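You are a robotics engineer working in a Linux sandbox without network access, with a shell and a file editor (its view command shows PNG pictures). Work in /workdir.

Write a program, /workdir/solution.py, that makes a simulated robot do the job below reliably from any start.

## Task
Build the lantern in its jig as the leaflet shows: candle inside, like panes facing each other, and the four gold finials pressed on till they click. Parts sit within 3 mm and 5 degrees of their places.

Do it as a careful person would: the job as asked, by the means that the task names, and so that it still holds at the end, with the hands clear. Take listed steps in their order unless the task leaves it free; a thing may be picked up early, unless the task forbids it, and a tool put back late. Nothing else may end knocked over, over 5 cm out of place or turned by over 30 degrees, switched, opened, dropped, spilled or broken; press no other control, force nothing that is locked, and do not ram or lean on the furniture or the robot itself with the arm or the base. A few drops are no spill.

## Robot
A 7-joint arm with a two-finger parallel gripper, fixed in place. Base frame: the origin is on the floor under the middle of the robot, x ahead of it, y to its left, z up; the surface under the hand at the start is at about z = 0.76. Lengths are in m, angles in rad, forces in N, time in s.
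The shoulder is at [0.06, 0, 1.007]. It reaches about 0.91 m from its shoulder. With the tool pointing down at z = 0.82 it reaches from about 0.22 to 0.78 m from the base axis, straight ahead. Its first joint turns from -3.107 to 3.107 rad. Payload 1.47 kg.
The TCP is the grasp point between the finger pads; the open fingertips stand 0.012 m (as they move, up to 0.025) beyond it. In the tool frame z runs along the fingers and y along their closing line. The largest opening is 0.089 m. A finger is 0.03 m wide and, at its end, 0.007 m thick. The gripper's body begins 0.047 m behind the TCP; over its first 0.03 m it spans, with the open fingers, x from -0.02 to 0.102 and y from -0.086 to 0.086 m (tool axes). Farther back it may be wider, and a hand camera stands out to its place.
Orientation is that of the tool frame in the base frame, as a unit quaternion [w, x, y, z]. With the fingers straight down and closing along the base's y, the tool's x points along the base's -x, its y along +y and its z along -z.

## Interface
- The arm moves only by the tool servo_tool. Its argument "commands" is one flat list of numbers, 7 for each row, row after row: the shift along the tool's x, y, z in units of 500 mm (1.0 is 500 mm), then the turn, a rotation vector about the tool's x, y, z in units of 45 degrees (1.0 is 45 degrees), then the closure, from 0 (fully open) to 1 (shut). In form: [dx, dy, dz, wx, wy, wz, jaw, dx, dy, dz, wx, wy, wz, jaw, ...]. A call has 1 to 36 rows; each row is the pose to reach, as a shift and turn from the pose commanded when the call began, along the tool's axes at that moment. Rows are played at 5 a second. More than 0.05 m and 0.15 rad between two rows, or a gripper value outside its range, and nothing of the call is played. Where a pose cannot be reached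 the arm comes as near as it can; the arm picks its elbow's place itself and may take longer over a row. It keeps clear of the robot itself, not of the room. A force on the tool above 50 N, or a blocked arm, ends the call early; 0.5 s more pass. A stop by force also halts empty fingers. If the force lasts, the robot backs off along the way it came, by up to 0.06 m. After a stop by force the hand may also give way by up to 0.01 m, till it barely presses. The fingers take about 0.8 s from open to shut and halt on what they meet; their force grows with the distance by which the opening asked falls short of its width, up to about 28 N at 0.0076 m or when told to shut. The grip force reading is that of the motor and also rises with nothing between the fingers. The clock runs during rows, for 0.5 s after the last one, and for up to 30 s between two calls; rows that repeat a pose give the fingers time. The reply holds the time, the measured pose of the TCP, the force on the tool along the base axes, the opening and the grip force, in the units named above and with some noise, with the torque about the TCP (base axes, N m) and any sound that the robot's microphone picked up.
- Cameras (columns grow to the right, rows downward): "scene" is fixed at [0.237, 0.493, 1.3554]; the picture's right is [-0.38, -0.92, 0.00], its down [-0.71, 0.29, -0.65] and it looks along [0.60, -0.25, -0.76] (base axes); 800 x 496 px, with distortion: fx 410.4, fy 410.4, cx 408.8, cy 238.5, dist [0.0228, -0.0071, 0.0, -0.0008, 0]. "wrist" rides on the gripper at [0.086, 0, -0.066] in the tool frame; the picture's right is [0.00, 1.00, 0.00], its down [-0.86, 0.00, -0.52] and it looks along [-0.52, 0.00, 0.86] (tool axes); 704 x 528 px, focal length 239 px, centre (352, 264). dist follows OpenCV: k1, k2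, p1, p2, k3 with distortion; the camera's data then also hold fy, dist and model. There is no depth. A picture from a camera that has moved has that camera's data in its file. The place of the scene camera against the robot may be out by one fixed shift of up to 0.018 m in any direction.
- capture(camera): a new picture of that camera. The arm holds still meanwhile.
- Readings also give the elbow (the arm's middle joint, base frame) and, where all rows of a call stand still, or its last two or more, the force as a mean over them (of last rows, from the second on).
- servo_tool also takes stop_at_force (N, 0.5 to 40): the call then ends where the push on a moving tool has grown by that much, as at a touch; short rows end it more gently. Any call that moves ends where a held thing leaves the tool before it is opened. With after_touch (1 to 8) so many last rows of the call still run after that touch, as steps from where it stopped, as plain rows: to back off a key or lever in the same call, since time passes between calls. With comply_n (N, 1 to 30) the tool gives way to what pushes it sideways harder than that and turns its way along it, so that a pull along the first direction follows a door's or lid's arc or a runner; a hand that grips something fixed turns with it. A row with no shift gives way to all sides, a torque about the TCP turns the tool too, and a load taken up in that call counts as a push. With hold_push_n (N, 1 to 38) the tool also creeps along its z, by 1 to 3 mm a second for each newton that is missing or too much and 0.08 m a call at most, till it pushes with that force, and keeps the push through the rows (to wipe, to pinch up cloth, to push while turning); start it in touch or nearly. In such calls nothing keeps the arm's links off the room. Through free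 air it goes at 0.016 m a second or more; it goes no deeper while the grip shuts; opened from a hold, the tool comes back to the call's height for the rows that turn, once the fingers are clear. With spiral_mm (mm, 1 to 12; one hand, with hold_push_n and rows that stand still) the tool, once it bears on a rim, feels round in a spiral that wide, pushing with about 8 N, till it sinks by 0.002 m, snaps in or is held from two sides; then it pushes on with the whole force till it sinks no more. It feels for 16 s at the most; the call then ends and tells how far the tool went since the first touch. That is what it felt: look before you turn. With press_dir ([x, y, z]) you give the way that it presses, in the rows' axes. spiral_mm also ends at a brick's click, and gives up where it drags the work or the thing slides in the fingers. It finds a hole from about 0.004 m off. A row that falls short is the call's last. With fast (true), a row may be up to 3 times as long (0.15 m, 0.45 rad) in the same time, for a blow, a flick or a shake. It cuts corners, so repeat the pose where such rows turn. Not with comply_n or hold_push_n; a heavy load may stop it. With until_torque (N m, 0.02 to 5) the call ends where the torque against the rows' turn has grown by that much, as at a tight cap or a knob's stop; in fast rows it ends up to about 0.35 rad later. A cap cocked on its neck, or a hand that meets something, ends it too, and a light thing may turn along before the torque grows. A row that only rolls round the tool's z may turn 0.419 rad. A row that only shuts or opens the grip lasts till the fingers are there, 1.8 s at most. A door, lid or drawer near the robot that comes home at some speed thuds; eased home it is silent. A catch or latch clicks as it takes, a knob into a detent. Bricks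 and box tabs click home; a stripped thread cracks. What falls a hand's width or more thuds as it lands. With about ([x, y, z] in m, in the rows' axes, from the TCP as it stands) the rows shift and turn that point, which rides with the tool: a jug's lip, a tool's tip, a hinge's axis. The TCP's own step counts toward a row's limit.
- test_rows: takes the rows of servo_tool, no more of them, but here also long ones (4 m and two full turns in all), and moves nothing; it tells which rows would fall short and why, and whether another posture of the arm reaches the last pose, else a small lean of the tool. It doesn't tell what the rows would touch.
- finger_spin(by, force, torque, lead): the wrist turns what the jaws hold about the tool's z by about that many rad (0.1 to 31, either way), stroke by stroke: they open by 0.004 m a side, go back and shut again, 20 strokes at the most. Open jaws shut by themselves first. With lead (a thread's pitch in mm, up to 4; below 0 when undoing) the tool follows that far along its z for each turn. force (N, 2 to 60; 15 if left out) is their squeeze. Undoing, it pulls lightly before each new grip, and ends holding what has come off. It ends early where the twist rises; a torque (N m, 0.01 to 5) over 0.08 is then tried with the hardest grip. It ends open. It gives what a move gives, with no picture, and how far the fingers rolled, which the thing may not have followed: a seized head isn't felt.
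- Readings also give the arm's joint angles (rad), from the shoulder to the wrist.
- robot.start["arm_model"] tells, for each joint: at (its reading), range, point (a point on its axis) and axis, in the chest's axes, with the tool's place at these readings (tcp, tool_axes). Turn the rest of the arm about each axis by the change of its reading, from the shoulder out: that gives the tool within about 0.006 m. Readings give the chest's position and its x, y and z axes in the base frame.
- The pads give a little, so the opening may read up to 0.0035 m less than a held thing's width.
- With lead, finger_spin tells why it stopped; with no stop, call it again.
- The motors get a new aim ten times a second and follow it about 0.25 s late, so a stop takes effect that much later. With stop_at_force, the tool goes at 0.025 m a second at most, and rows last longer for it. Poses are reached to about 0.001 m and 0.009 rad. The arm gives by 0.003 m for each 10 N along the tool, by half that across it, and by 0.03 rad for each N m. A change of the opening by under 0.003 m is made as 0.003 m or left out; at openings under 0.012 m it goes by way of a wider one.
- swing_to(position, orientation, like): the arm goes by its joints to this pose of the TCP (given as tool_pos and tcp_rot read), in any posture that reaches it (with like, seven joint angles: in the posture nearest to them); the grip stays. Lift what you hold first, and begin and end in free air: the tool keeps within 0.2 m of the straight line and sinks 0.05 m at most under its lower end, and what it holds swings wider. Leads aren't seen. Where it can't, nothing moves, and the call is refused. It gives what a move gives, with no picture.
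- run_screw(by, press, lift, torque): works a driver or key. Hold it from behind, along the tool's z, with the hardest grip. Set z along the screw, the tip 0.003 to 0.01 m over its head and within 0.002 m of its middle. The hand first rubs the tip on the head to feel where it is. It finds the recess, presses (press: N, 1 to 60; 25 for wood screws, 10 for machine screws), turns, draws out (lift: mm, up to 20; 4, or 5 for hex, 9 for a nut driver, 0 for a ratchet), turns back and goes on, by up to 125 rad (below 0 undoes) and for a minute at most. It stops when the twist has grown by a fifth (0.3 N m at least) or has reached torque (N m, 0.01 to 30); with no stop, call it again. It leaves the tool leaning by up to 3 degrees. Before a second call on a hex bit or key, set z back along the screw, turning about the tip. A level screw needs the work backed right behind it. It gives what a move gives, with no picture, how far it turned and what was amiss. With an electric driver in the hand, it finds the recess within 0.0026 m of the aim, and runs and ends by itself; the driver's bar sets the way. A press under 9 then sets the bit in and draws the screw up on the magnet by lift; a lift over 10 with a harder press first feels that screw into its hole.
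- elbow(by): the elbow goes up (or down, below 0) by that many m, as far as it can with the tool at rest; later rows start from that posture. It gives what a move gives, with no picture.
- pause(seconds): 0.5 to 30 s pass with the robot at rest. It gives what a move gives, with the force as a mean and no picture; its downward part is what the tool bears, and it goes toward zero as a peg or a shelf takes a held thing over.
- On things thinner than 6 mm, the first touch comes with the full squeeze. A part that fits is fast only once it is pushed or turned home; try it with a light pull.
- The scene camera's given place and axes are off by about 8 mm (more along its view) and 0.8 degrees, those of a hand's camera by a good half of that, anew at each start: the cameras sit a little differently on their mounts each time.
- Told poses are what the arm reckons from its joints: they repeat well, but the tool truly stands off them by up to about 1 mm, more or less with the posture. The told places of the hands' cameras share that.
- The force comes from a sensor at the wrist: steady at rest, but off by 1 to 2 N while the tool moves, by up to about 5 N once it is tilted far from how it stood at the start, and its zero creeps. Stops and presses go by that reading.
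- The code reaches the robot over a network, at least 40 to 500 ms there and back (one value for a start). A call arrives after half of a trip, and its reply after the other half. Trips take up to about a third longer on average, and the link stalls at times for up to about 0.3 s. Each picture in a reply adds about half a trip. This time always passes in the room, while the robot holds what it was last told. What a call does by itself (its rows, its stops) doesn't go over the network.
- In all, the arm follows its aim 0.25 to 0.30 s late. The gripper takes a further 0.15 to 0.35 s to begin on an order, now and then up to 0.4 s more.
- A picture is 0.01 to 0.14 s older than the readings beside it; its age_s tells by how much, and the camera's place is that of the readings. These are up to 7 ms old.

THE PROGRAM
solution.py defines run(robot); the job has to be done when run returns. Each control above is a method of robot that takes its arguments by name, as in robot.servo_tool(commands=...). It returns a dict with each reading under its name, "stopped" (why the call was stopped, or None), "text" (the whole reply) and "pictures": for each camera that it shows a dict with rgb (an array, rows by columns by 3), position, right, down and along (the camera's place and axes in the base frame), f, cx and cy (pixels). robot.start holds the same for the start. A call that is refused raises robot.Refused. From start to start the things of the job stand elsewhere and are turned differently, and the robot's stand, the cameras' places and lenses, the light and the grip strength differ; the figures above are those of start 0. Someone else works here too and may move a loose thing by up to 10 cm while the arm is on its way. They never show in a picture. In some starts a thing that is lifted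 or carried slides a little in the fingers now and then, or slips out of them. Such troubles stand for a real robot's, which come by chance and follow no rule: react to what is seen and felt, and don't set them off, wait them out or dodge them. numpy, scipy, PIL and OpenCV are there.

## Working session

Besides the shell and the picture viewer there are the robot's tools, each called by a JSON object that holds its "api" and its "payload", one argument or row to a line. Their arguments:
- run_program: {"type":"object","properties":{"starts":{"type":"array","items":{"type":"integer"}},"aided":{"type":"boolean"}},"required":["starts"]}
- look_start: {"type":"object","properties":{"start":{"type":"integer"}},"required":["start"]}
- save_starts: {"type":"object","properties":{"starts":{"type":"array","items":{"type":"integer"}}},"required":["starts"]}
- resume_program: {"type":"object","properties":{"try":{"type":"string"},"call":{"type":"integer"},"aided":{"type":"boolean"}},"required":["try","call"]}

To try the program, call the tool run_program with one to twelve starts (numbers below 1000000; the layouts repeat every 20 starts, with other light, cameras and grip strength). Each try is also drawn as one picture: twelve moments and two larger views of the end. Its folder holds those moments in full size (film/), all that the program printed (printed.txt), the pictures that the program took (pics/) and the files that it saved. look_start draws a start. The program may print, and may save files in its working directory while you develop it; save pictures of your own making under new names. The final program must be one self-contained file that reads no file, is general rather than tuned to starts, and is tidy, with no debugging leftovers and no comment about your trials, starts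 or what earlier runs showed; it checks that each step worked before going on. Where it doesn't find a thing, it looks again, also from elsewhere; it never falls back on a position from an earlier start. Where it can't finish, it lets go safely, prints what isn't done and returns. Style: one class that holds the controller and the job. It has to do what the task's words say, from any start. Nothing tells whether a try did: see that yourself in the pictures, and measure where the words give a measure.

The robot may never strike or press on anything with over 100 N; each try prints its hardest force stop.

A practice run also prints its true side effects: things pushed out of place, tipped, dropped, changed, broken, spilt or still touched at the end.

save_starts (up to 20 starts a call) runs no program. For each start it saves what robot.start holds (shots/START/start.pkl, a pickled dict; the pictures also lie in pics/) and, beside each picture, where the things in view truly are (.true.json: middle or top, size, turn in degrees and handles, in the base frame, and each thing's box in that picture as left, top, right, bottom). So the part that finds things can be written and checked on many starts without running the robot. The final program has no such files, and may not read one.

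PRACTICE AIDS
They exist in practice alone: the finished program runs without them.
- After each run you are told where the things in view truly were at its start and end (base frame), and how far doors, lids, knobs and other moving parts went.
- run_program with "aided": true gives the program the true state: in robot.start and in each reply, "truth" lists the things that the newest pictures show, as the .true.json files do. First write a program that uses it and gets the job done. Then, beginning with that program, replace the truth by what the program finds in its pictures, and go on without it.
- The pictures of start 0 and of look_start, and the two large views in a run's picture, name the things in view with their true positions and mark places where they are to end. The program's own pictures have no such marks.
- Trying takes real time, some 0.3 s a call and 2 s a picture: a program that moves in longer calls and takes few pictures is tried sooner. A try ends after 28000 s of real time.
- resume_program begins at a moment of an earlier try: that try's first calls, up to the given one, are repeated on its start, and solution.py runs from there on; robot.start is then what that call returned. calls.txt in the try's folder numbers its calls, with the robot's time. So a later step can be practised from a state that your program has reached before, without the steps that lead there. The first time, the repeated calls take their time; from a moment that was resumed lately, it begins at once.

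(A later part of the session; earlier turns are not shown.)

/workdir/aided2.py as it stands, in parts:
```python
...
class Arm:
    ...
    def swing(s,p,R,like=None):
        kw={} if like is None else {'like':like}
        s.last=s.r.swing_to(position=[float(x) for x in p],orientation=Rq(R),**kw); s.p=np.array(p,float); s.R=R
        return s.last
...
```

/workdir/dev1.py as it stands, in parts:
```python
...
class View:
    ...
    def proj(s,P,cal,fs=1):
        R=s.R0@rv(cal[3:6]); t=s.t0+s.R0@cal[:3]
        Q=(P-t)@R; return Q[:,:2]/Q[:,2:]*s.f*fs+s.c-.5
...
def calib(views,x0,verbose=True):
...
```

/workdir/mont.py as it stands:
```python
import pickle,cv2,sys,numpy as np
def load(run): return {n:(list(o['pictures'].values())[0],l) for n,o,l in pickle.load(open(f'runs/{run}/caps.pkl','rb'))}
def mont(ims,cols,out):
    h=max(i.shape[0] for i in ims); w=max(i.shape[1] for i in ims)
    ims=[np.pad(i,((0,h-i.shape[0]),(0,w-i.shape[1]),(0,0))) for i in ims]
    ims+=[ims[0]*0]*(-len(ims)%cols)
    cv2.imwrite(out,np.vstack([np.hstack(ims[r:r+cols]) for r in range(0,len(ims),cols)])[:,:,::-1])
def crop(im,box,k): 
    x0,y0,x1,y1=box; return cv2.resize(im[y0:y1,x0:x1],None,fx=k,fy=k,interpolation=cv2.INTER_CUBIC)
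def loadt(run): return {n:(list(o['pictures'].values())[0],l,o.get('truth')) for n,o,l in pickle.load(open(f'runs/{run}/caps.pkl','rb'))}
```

View /workdir/v/m.png

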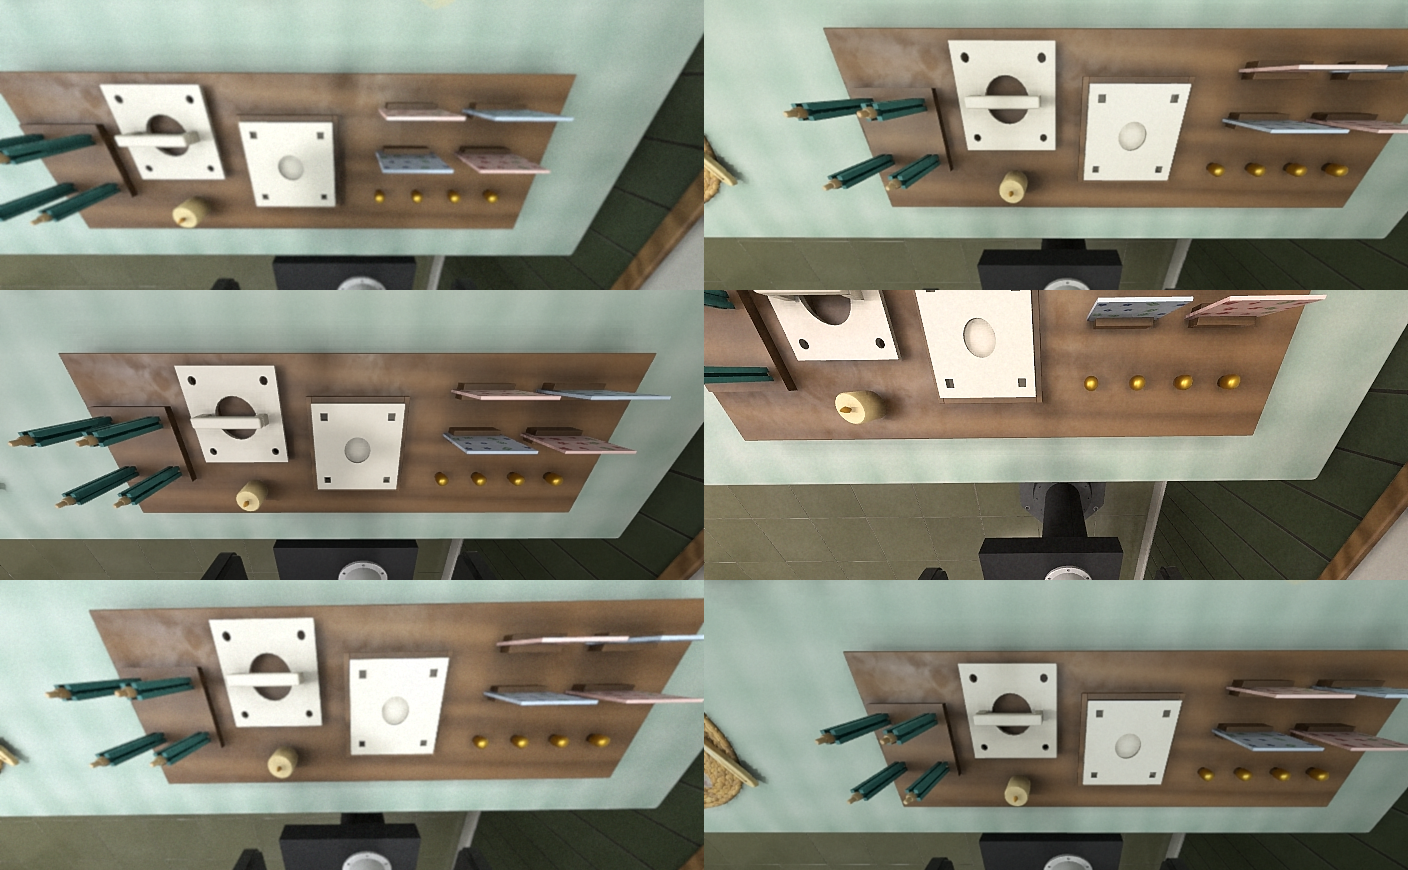

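```bash
cd /workdir; cat > colors.py <<'E'
from dev1 import *
np.set_printoptions(linewidth=200,suppress=True)
for run in ['006_start0']+[f'008_start{s}' for s in (1,2,3,10,11,17)]:
    D=loadt(run); T=D['survey'][2]; F=np.array([t for t in T if 'foot' in t['name']][0]['centre']); 
    x=calib([View(D[f'cal{i}'][0]) for i in range(7)],[F[0],F[1],.822],False); cal=x[:6]
    print(run,np.round(x[:6]*1e3,1),np.round((x[6:8]-F[:2])*1e3,2),np.round(x[9]*1e3,1),np.round(x[10:12]*1e3,2),round(x[13],4),round(x[14],2))
    F[2]=0; out=[]
    for name,view,P in [('white','left',[.03,.01,.822]),('board','left',[-.1,.25,.8]),('board','right',[-.09,-.2,.8]),('table','left',[.17,.15,.76]),('teal','left',[.048,.299,.86]),('pin','left',[.04,.295,.925]),('gold','right',[-.05,-.202,.818]),('cream','left',[-.075,.175,.825]),('creamtop','left',[-.075,.165,.848]),('pink','right',[.02,-.295,.85]),('blue','right',[.02,-.175,.85])]:
        v=View(D[view][0]); u,w=v.proj((F+P)[None],cal)[0].round().astype(int); k=5 if name in('pink','blue') else 1
        c=np.median(v.rgb[w-k:w+k+1,u-k:u+k+1].reshape(-1,3),0); out.append(f"{name} {c.astype(int).tolist()}".replace(', ',','))
    print('   ',' '.join(out))
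E
python3 colors.py; python3 -c "
from mont import *
D=load('008_start11'); E=load('008_start17')
mont([D[n][0]['rgb'][60:460,152:552] for n in ['post2_hover','pane0_look','pane1_hover','pane3_hover','frame_hover']]+[E[n][0]['rgb'][60:460,152:552] for n in ['candle_hover','fin0_look','fin0_hover','fin0_set','frame_done']],5,'v/m.png')
"
```

```text
006_start0 [ 0.9 -2.4  0.   5.2 -2.5 -2.4] [ 0.37 -0.25] -1.8 [48.08  5.39] 0.9992 0.33
    white [202,200,188] board [116,89,66] board [97,76,57] table [166,186,176] teal [59,91,85] pin [139,113,77] gold [196,159,63] cream [218,206,156] creamtop [208,192,147] pink [123,103,99] blue [111,116,122]
008_start1 [ 2.7 -1.3  4.6  3.3  0.4 -3.3] [ 0.37 -0.24] 0.6 [48.06  5.33] 1.0007 0.63
    white [228,224,207] board [130,101,75] board [97,76,57] table [187,211,198] teal [59,90,86] pin [196,169,126] gold [191,155,60] cream [238,221,167] creamtop [222,207,157] pink [124,103,98] blue [108,116,122]
008_start2 [ 1.5 -3.8  6.1 10.6  2.  -0.9] [0.63 0.16] 0.5 [48.04  5.32] 0.9997 0.39
    white [244,241,221] board [138,106,75] board [107,83,62] table [202,224,205] teal [65,95,88] pin [182,151,105] gold [207,170,64] cream [253,235,176] creamtop [240,221,163] pink [134,111,102] blue [118,123,126]
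008_start3 [ 0.9  6.   6.2 -4.9  0.4  3.4] [-0.27 -0.21] 0.9 [48.01  5.28] 1.0006 0.23
    white [232,224,208] board [128,98,71] board [96,74,57] table [191,210,195] teal [69,97,91] pin [202,170,128] gold [193,155,59] cream [248,227,174] creamtop [230,208,158] pink [123,102,97] blue [107,111,116]
008_start10 [ 3.2 -1.9  4.   0.1 -7.6  8.5] [0.4  0.17] -2.1 [48.19  5.53] 1.0009 0.45
    white [241,223,202] board [127,94,65] board [110,82,61] table [194,205,186] teal [57,76,69] pin [225,184,137] gold [235,189,76] cream [253,222,168] creamtop [240,210,155] pink [145,115,105] blue [124,123,125]
008_start11 [-2.9  0.8 -4.  -9.3 -5.8  8.7] [ 0.   -0.28] -1.0 [47.94  5.18] 0.9993 0.36
    white [235,233,222] board [132,105,77] board [101,81,63] table [190,214,200] teal [59,92,85] pin [188,160,118] gold [179,145,52] cream [242,228,177] creamtop [227,210,161] pink [127,107,102] blue [111,117,124]
008_start17 [ 0.1 -1.4  2.8 -3.4 -4.4 -0.1] [0.3  0.43] -0.3 [47.93  5.13] 1.0006 0.15
    white [199,200,187] board [110,86,60] board [82,65,48] table [167,190,176] teal [51,79,73] pin [116,96,61] gold [152,124,43] cream [207,198,149] creamtop [196,185,139] pink [103,86,80] blue [90,96,100]
```

View /workdir/v/m.png

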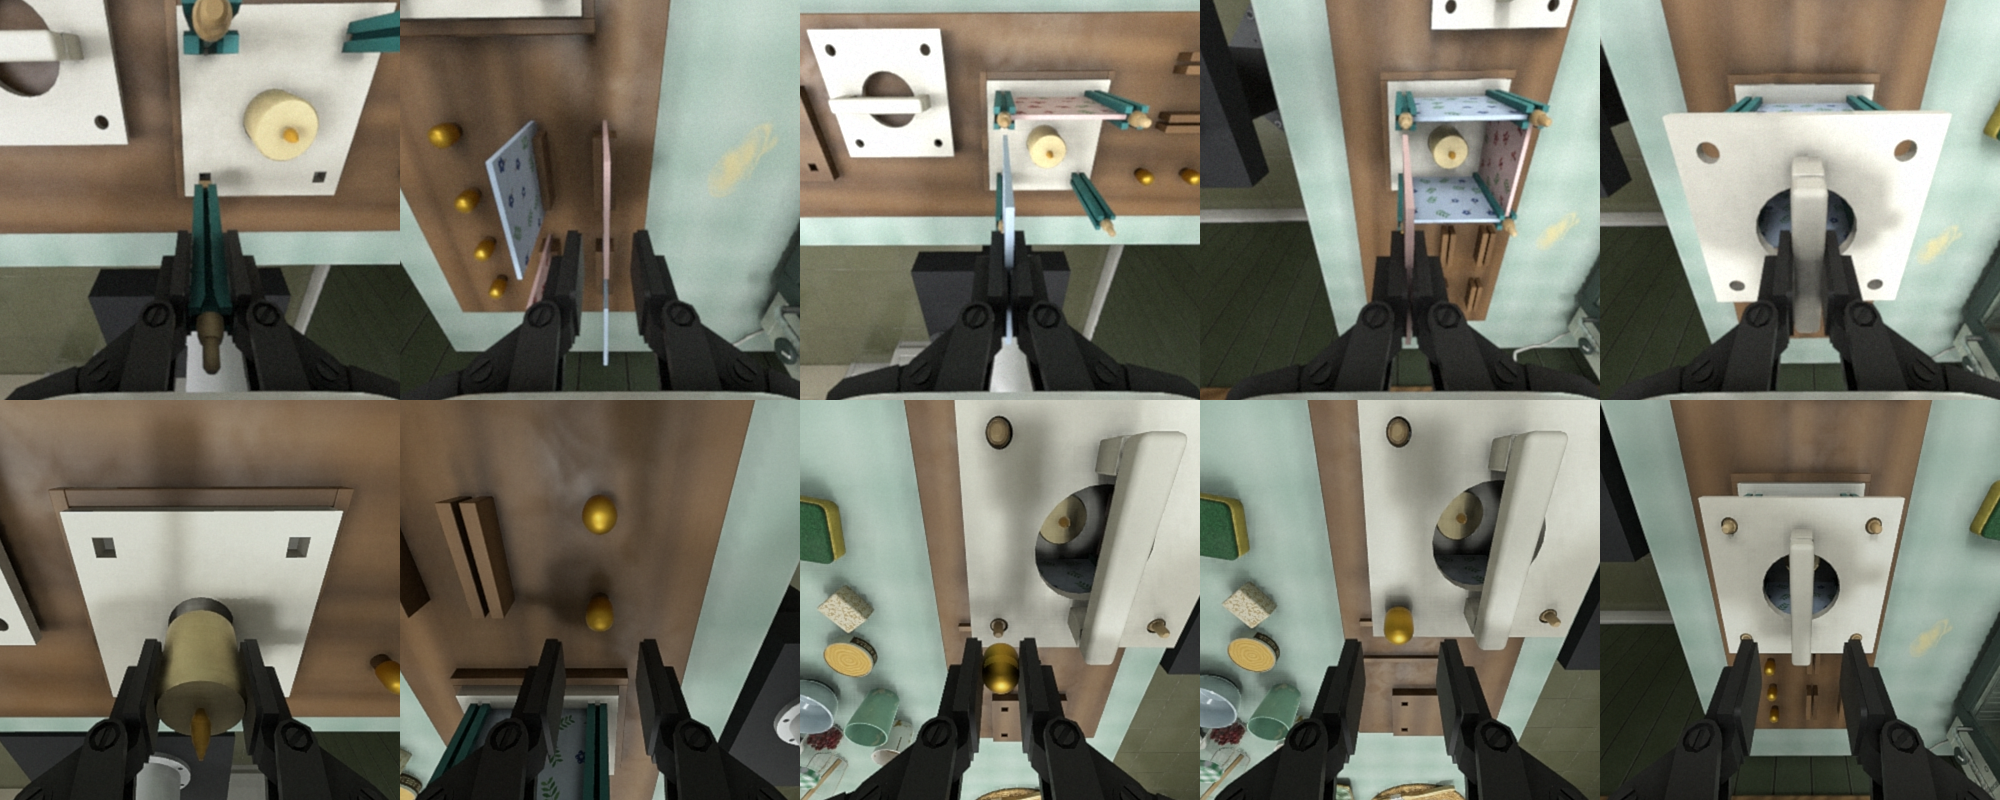

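```bash
cd /workdir; cat > part_a.py <<'E'
"""Builds the papered lantern: candle, posts, panes, top frame and finials, in the leaflet's order.

The hand camera is first calibrated on the lantern's foot. Every part is then found by its colour, measured by
fitting its outline, measured again in the fingers, lined up over its place and lowered by touch.
"""
from types import SimpleNamespace

import cv2
import numpy as np
from scipy.ndimage import gaussian_filter1d
from scipy.optimize import least_squares
from scipy.spatial.transform import Rotation

MM = 0.001
DEG = np.pi / 180
QUARTER = np.pi / 2


# ---------------------------------------------------------------------------------------------- geometry

def pose(position=(0, 0, 0), turn=(0, 0, 0)):
    """A 4 x 4 pose from a position and a rotation vector."""
    matrix = np.eye(4)
    matrix[:3, :3] = Rotation.from_rotvec(turn).as_matrix()
    matrix[:3, 3] = position
    return matrix


def upright(position, yaw):
    return pose(position, (0, 0, yaw))


def shifted(matrix, by):
    return pose(by) @ matrix


def raised(matrix, by):
    return shifted(matrix, (0, 0, by))


def at_height(matrix, z):
    return raised(matrix, z - matrix[2, 3])


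def inverse(matrix):
    return np.linalg.inv(matrix)


def carry(matrix, points):
    return np.asarray(points) @ matrix[:3, :3].T + matrix[:3, 3]


def rotvec(matrix):
    return Rotation.from_matrix(matrix[:3, :3]).as_rotvec()


def heading(matrix):
    return np.arctan2(matrix[1, 0], matrix[0, 0])


def unit(vectors):
    return vectors / np.maximum(np.linalg.norm(vectors, axis=-1, keepdims=True), 1e-12)


def grid(*axes):
    return np.stack(np.meshgrid(*axes, indexing="ij"), -1).reshape(-1, len(axes))


def box(x, y, z):
    """The corners of a box with these half widths in x and y and this span in z, all in mm."""
    return grid((-x, x), (-y, y), z) * MM


def lathe(*profile):
    """Points on a round body given as (radius, height) pairs in mm."""
    angle = np.arange(32) * np.pi / 16
    return np.array([(r * np.cos(a), r * np.sin(a), z) for r, z in profile for a in angle]) * MM


def square_rim(centre, half, count, hole=False):
    """Points on a level square's edges with their normals, which point away from the material."""
    along = np.linspace(-1, 1, count + 2)[1:-1]
    side = np.array([(half, u * half, 0, 1, 0, 0) for u in along])
    turns = [pose(turn=(0, 0, k * QUARTER)) for k in range(4)]
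    points = np.vstack([carry(turn, side[:, :3]) for turn in turns])
    normals = np.vstack([carry(turn, side[:, 3:]) for turn in turns])
    return np.hstack([(points + centre) * MM, -normals if hole else normals])


def round_hole(centre, radius, count):
    normals = np.array([(np.cos(a), np.sin(a), 0) for a in np.arange(count) * 2 * np.pi / count])
    return np.hstack([(radius * normals + centre) * MM, -normals])


# ---------------------------------------------------------------------------------------------- the kit
# A part's origin is the middle of the face that it stands on; the foot's is the middle of its top.

CORNERS = np.array([(48, 48, 0), (48, -48, 0), (-48, 48, 0), (-48, -48, 0)])
FOOT_RIM = np.vstack([square_rim((0, 0, 0), 65, 16)] + [square_rim(c, 5.5, 3, hole=True) for c in CORNERS])
FRAME_RIM = np.vstack([square_rim((0, 0, 8), 65, 16)] + [round_hole(c + (0, 0, 8), 5.7, 12) for c in CORNERS])
NO_RIM = np.zeros((0, 6))
PANE = box(43, 1.5, (0, 96))
PIN = lathe((3, 110), (3, 116.5), (1.6, 119))


def kind(name, solids, outlines, rim=NO_RIM, **facts):
    return SimpleNamespace(name=name, solids=solids, outlines=outlines, rim=rim, **facts)


FOOT = kind("foot", [box(73, 73, (-22, -6)), box(65, 65, (-22, 0))], [], FOOT_RIM)
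CANDLE = kind("candle", [lathe((19, 0), (19, 48)), lathe((4, 48), (4, 56), (0.5, 64))],
              [("cream", lathe((19, 0), (19, 48)))])
POST = kind("post", [box(8, 8, (0, 100)), lathe((5, 100), (5, 105), (3, 117), (1.6, 119)), box(5, 5, (-12, 0))],
            [("teal", box(8, 8, (0, 100))), ("wood", PIN)])
PINK = kind("pink pane", [PANE], [("pink", PANE)])
BLUE = kind("blue pane", [PANE], [("blue", PANE)])
FRAME = kind("top frame", [box(65, 65, (0, 8)), box(45, 7, (8, 44))], [], FRAME_RIM)
CAP = lathe((8.2, 0), (9, 1), (9, 14), (8.3, 16.7), (6.4, 19), (3.4, 20.5), (0.5, 21))
FINIAL = kind("finial", [CAP], [("gold", CAP)])

# Colours as spans of log(red / green), log(blue / green) and brightness, all against the foot's white.
COLOURS = {
    "teal": ((-3.0, -0.27), (-0.25, 0.3), (0.05, 0.8)),
    "gold": ((-0.05, 0.7), (-4.0, -0.58), (0.08, 1.5)),
    "cream": ((-0.06, 0.125), (-0.55, -0.1), (0.22, 1.5)),
    "wood": ((0.06, 0.36), (-0.7, -0.12), (0.12, 1.3)),
    "pink": ((0.06, 0.8), (-0.06, 0.22), (0.15, 1.5)),
    "blue": ((-0.5, 0.0), (0.06, 0.7), (0.15, 1.5)),
    "brown": ((0.1, 0.45), (-0.55, -0.04), (0.1, 0.8)),
    "white": ((-0.07, 0.07), (-0.09, 0.09), (0.5, 1.6)),
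}


# ---------------------------------------------------------------------------------------------- the robot

MOUNT = pose((0.0864, 0, -0.0657), (0, -31.12 * DEG, 0)) @ pose(turn=(0, 0, QUARTER))
FULL_OPENING = 0.0887


def finger_reach(opening):
    """How far the fingertips stand beyond the TCP."""
    return np.interp(opening, (0, 0.018, 0.044, 0.07, FULL_OPENING), (0.0255, 0.0253, 0.0232, 0.018, 0.012))


def finger_solids(opening):
    """Convex pieces round both fingers and their links, in the tool frame."""
    tip, half = finger_reach(opening), opening / 2
    rings = ((0.009, tip), (0.015, tip - 0.03), (0.022, tip - 0.048), (0.045, tip - 0.062), (0.045, -0.06))
    pieces = []
    for side in (-1, 1):
        levels = [grid((-0.017, 0.017), (side * half, side * (half + thick)), (z,)) for thick, z in rings]
        pieces += [np.vstack(pair) for pair in zip(levels, levels[1:])]
    return pieces


# ---------------------------------------------------------------------------------------------- pictures

def make_picture(data, correction, opening):
    told = np.eye(4)
    told[:3, :3] = Rotation.from_matrix(np.column_stack([data["right"], data["down"], data["along"]])).as_matrix()
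    told[:3, 3] = data["position"]
    return SimpleNamespace(
        rgb=cv2.GaussianBlur(data["rgb"].astype(np.float32), (0, 0), 0.6), told=told, camera=told @ correction,
        tool=told @ inverse(MOUNT), f=data["f"], centre=np.array([data["cx"], data["cy"]]) - 0.5,
        opening=opening, white=None, tints={})


def project(picture, points, camera=None):
    camera = picture.camera if camera is None else camera
    local = (points - camera[:3, 3]) @ camera[:3, :3]
    return picture.f * local[..., :2] / np.maximum(local[..., 2:], 0.01) + picture.centre


def read(image, pixels):
    """Bilinear values of an image at these pixels; beyond its border they are zero."""
    flat = pixels.reshape(-1, 2).astype(np.float32)
    rows = -(-len(flat) // 1024)
    values = cv2.remap(image, np.resize(flat, (rows, 1024, 2)), None, cv2.INTER_LINEAR)
    return values.reshape(rows * 1024, -1)[:len(flat)].reshape(pixels.shape[:-1] + image.shape[2:])


def tint(picture, colour):
    """How well each pixel matches one of the kit's colours, from 0 to 1."""
    if colour not in picture.tints:
        rgb = (cv2.GaussianBlur(picture.rgb, (0, 0), 0.6) + 2) / picture.white
        measures = np.log(rgb[..., 0] / rgb[..., 1]), np.log(rgb[..., 2] / rgb[..., 1]), rgb.mean(2)
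        match = 1.0
        for measure, (low, high) in zip(measures, COLOURS[colour]):
            match = match * np.clip(np.minimum(measure - low, high - measure) / 0.06 + 0.5, 0, 1)
        picture.tints[colour] = match.astype(np.float32)
    return picture.tints[colour]


def clear_view(picture, solids=(), margin=3):
    """A mask of the pixels that neither the gripper nor these convex solids (base frame) cover."""
    height, width = picture.rgb.shape[:2]
    mask = np.zeros((height, width), np.uint8)
    mask[3:int(0.9 * height), 3:width - 3] = 1
    for solid in [carry(picture.tool, piece) for piece in finger_solids(picture.opening)] + list(solids):
        pixels = np.clip(project(picture, solid), -4000, 4000)
        cv2.fillConvexPoly(mask, cv2.convexHull(np.round(pixels).astype(np.int32)), 0)
    return cv2.erode(mask, np.ones((2 * margin + 1,) * 2, np.uint8)).astype(np.float32)


def outline(picture, placed, solid):
    """Points of a convex solid that lie on its outline in the picture, with the outline's outward normals."""
    pixels = project(picture, carry(placed, solid))
    order = cv2.convexHull(pixels.astype(np.float32), returnPoints=False).ravel()
    points, normals, run = [], [], 0.0
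    for a, b in zip(order, np.roll(order, -1)):
        edge = pixels[b] - pixels[a]
        length = np.linalg.norm(edge)
        run += length
        if run < 2 or length < 0.3:
            continue
        run, count = 0.0, int(np.clip(length / 2, 1, 14))
        normal = np.array([edge[1], -edge[0]]) / length
        normal *= np.sign(normal @ (pixels[a] - pixels.mean(0)))
        points += [solid[a] + (solid[b] - solid[a]) * (k + 1) / (count + 1) for k in range(count)]
        normals += [normal] * count
    return np.reshape(points, (-1, 3)), np.reshape(normals, (-1, 2))


def rim_normals(picture, placed, rim):
    points, outward = rim[:, :3], rim[:, 3:]
    pixels = project(picture, carry(placed, points))
    along = project(picture, carry(placed, points + 0.1 * MM * np.cross(outward, (0, 0, 1)))) - pixels
    across = project(picture, carry(placed, points + 0.1 * MM * outward)) - pixels
    normals = unit(along[:, ::-1] * (1, -1))
    return normals * np.sign((normals * across).sum(1, keepdims=True))


def find_edges(picture, pixels, normals, colour, reach):
    """Searches along each normal for where the colour (or, with none, the brightness) ends."""
    offsets = np.arange(-reach - 2, reach + 2.01, 0.25)
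    line = pixels[:, None] + offsets[:, None] * normals[:, None]
    beside = (normals[:, ::-1] * (0.7, -0.7))[:, None]
    profile = sum(read(picture.rgb, line + k * beside) for k in (-1, 0, 1)) / 3
    slope = 4 * gaussian_filter1d(profile, 2.5, axis=1, order=1)
    if colour is None:
        steepness = score = -slope.mean(2)
        least = 6.0
    else:
        match = read(tint(picture, colour), line)
        steepness = np.sqrt((slope ** 2).mean(2))
        score = np.sqrt(steepness) * (np.roll(match, 7, 1) - np.roll(match, -7, 1))
        least = 0.55
    peaks = (steepness >= np.roll(steepness, 1, 1)) & (steepness > np.roll(steepness, -1, 1))
    score = score * peaks * (np.abs(offsets) <= reach)
    best = np.argmax(score / (1 + 0.5 * (offsets / reach) ** 2), 1).clip(1, len(offsets) - 2)
    rows = np.arange(len(best))
    before, top, after = (steepness[rows, best + k] for k in (-1, 0, 1))
    offset = offsets[best] + 0.125 * np.clip((before - after) / np.minimum(before - 2 * top + after, -1e-6), -2, 2)
    return pixels + offset[:, None] * normals, score[rows, best] > least


def match_edges(picture, mask, shape, placed, reach):
    """Pairs a shape's visible edge points with edges in the picture; also tells how many were looked for."""
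    groups = [(colour,) + outline(picture, placed, solid) for colour, solid in shape.outlines]
    if len(shape.rim):
        groups.append((None, shape.rim[:, :3], rim_normals(picture, placed, shape.rim)))
    pairs, sought = [], 0
    for colour, points, normals in groups:
        pixels = project(picture, carry(placed, points))
        seen = read(mask, pixels) > 0.5
        if seen.any():
            edges, found = find_edges(picture, pixels[seen], normals[seen], colour, reach)
            pairs.append(np.hstack([points[seen], edges, normals[seen]])[found])
            sought += seen.sum()
    return np.vstack(pairs) if pairs else np.zeros((0, 7)), sought


def edge_errors(picture, pairs, placed, camera=None):
    return ((project(picture, carry(placed, pairs[:, :3]), camera) - pairs[:, 3:5]) * pairs[:, 5:]).sum(1)


def soften(errors, scale):
    """Turns errors into ones whose squares grow only slowly for outliers."""
    return np.sign(errors) * scale * np.sqrt(np.log1p((errors / scale) ** 2))


def fit_shape(views, shape, guess, spread, axes=None, reaches=(8, 4, 2)):
    """Fits a shape's pose to (picture, mask) views.

    spread gives the expected error of the guess: three shifts and three turns, along and about the axes (the
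    guess's own, if none are given). The result also tells what share of the visible outline was matched.
    """
    axes = guess if axes is None else axes
    spread, local = np.asarray(spread, float), inverse(axes) @ guess
    free = np.flatnonzero(spread)

    def place(values):
        change = np.zeros(6)
        change[free] = values[:-1] * spread[free]
        return axes @ pose(change[:3], change[3:]) @ local

    def errors(values):
        placed = place(values)
        return np.concatenate([edge_errors(view[0], pairs, placed) + 0.3 * values[-1]
                               for view, (pairs, _) in zip(views, matches)])

    values = np.zeros(len(free) + 1)
    for reach in reaches:
        matches = [match_edges(picture, mask, shape, place(values), reach) for picture, mask in views]
        values = least_squares(lambda v: np.r_[soften(errors(v), max(0.5, reach / 3)) / 0.5, v], values,
                               method="lm", max_nfev=100).x
    matched = int((np.abs(errors(values)) < 1).sum())
    sought = sum(count for _, count in matches)
    return SimpleNamespace(pose=place(values), matched=matched, share=matched / max(sought, 1))


def fit_camera(pictures, foot):
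    """The hand camera's offset from its told place and the foot's pose, from many pictures of the foot."""
    spread = np.array([8 * MM] * 3 + [1 * DEG] * 3 + [20 * MM] * 3 + [5 * DEG, 0.4])

    def unpack(values):
        v = values * spread
        return pose(v[:3], v[3:6]), foot @ upright(v[6:9], v[9]), v[10]

    def errors(values):
        correction, placed, bias = unpack(values)
        return np.concatenate([edge_errors(picture, pairs, placed, picture.told @ correction) + bias
                               for picture, (pairs, _) in zip(pictures, matches)])

    values = np.zeros(len(spread))
    masks = [clear_view(picture, margin=10) for picture in pictures]
    for reach in (14, 10, 6, 3, 2, 2):
        correction, placed, _ = unpack(values)
        for picture in pictures:
            picture.camera = picture.told @ correction
        matches = [match_edges(picture, mask, FOOT, placed, reach) for picture, mask in zip(pictures, masks)]
        values = least_squares(lambda v: np.r_[soften(errors(v), max(0.4, reach / 4)) / 0.4, v], values,
                               method="lm", max_nfev=200).x
    correction, placed, _ = unpack(values)
    share = (np.abs(errors(values)) < 1).sum() / max(sum(count for _, count in matches), 1)
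    return correction, placed, share
E
cat > t1.py <<'E'
from part_a import *
from mont import *
import time,sys
np.set_printoptions(linewidth=200,suppress=True,precision=2)
RUNS=['006_start0']+[f'008_start{s}' for s in (1,2,3,10,11,17)]
def setup(run,verbose=True):
    D=loadt(run); T=D['survey'][2]; F=np.array([t for t in T if 'foot' in t['name']][0]['centre']); F[2]=.822
    ps=[make_picture(D[f'cal{i}'][0],np.eye(4),D[f'cal{i}'][1]['grip_width']) for i in range(7)]
    t=time.time(); c,foot,share=fit_camera(ps,upright(F+[.003,-.003,.003],.02))
    if verbose: print(run,c[:3,3]*1e3,rotvec(c)*1e3,(foot[:3,3]-F)*1e3,round(heading(foot)*1e3,1),round(share,2),round(time.time()-t,1))
    pts=carry(foot,grid((-.035,.035),np.linspace(-.035,.035,9),(0,)))
    white=np.median(np.vstack([read(p.rgb,project(p,pts)) for p in ps]),0)
    def pic(n):
        p=make_picture(D[n][0],c,D[n][1]['grip_width']); p.white=white; return p
    return D,F,foot,pic
if __name__=='__main__':
    ims=[]
    for run in RUNS:
        D,F,foot,pic=setup(run)
        if run in('008_start1','008_start10','008_start17'):
          for n in ('left','right','pane0_look'):
            p=pic(n); o=np.zeros_like(p.rgb)
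            for k,col in dict(brown=(60,40,20),white=(200,200,200),teal=(0,255,200),gold=(255,160,0),cream=(255,255,0),pink=(255,0,200),blue=(0,80,255)).items():
                m=tint(p,k)[...,None]; o=o*(1-m)+m*col
            o=o*clear_view(p)[...,None]+p.rgb*(1-clear_view(p)[...,None])*1.5
            ims.append(o.clip(0,255).astype(np.uint8)[:440])
    mont(ims,3,'v/m.png')
E
python3 t1.py
```

```text
006_start0 [ 0.91 -2.39 -0.1 ] [ 5.16 -2.47 -2.31] [ 0.37 -0.26 -1.25] -1.9 1.0 0.2
008_start1 [ 2.69 -1.39  4.84] [ 3.13  0.52 -3.26] [ 0.37 -0.25 -1.75] 0.7 1.0 0.1
008_start2 [ 1.44 -4.02  6.15] [10.16  2.07 -0.98] [ 0.63  0.15 -1.09] 0.5 1.0 0.2
008_start3 [0.89 5.83 6.44] [-5.    0.51  3.46] [-0.27 -0.21 -1.22] 1.0 1.0 0.1
008_start10 [ 3.19 -1.7   4.1 ] [ 0.46 -7.56  8.39] [ 0.39  0.18 -1.99] -1.9 1.0 0.1
008_start11 [-2.89  0.42 -3.85] [-9.81 -5.79  8.76] [-0.   -0.28 -1.03] -0.9 1.0 0.1
008_start17 [ 0.05 -1.85  3.21] [-3.65 -4.23 -0.09] [ 0.29  0.42 -1.21] -0.1 1.0 0.1
```

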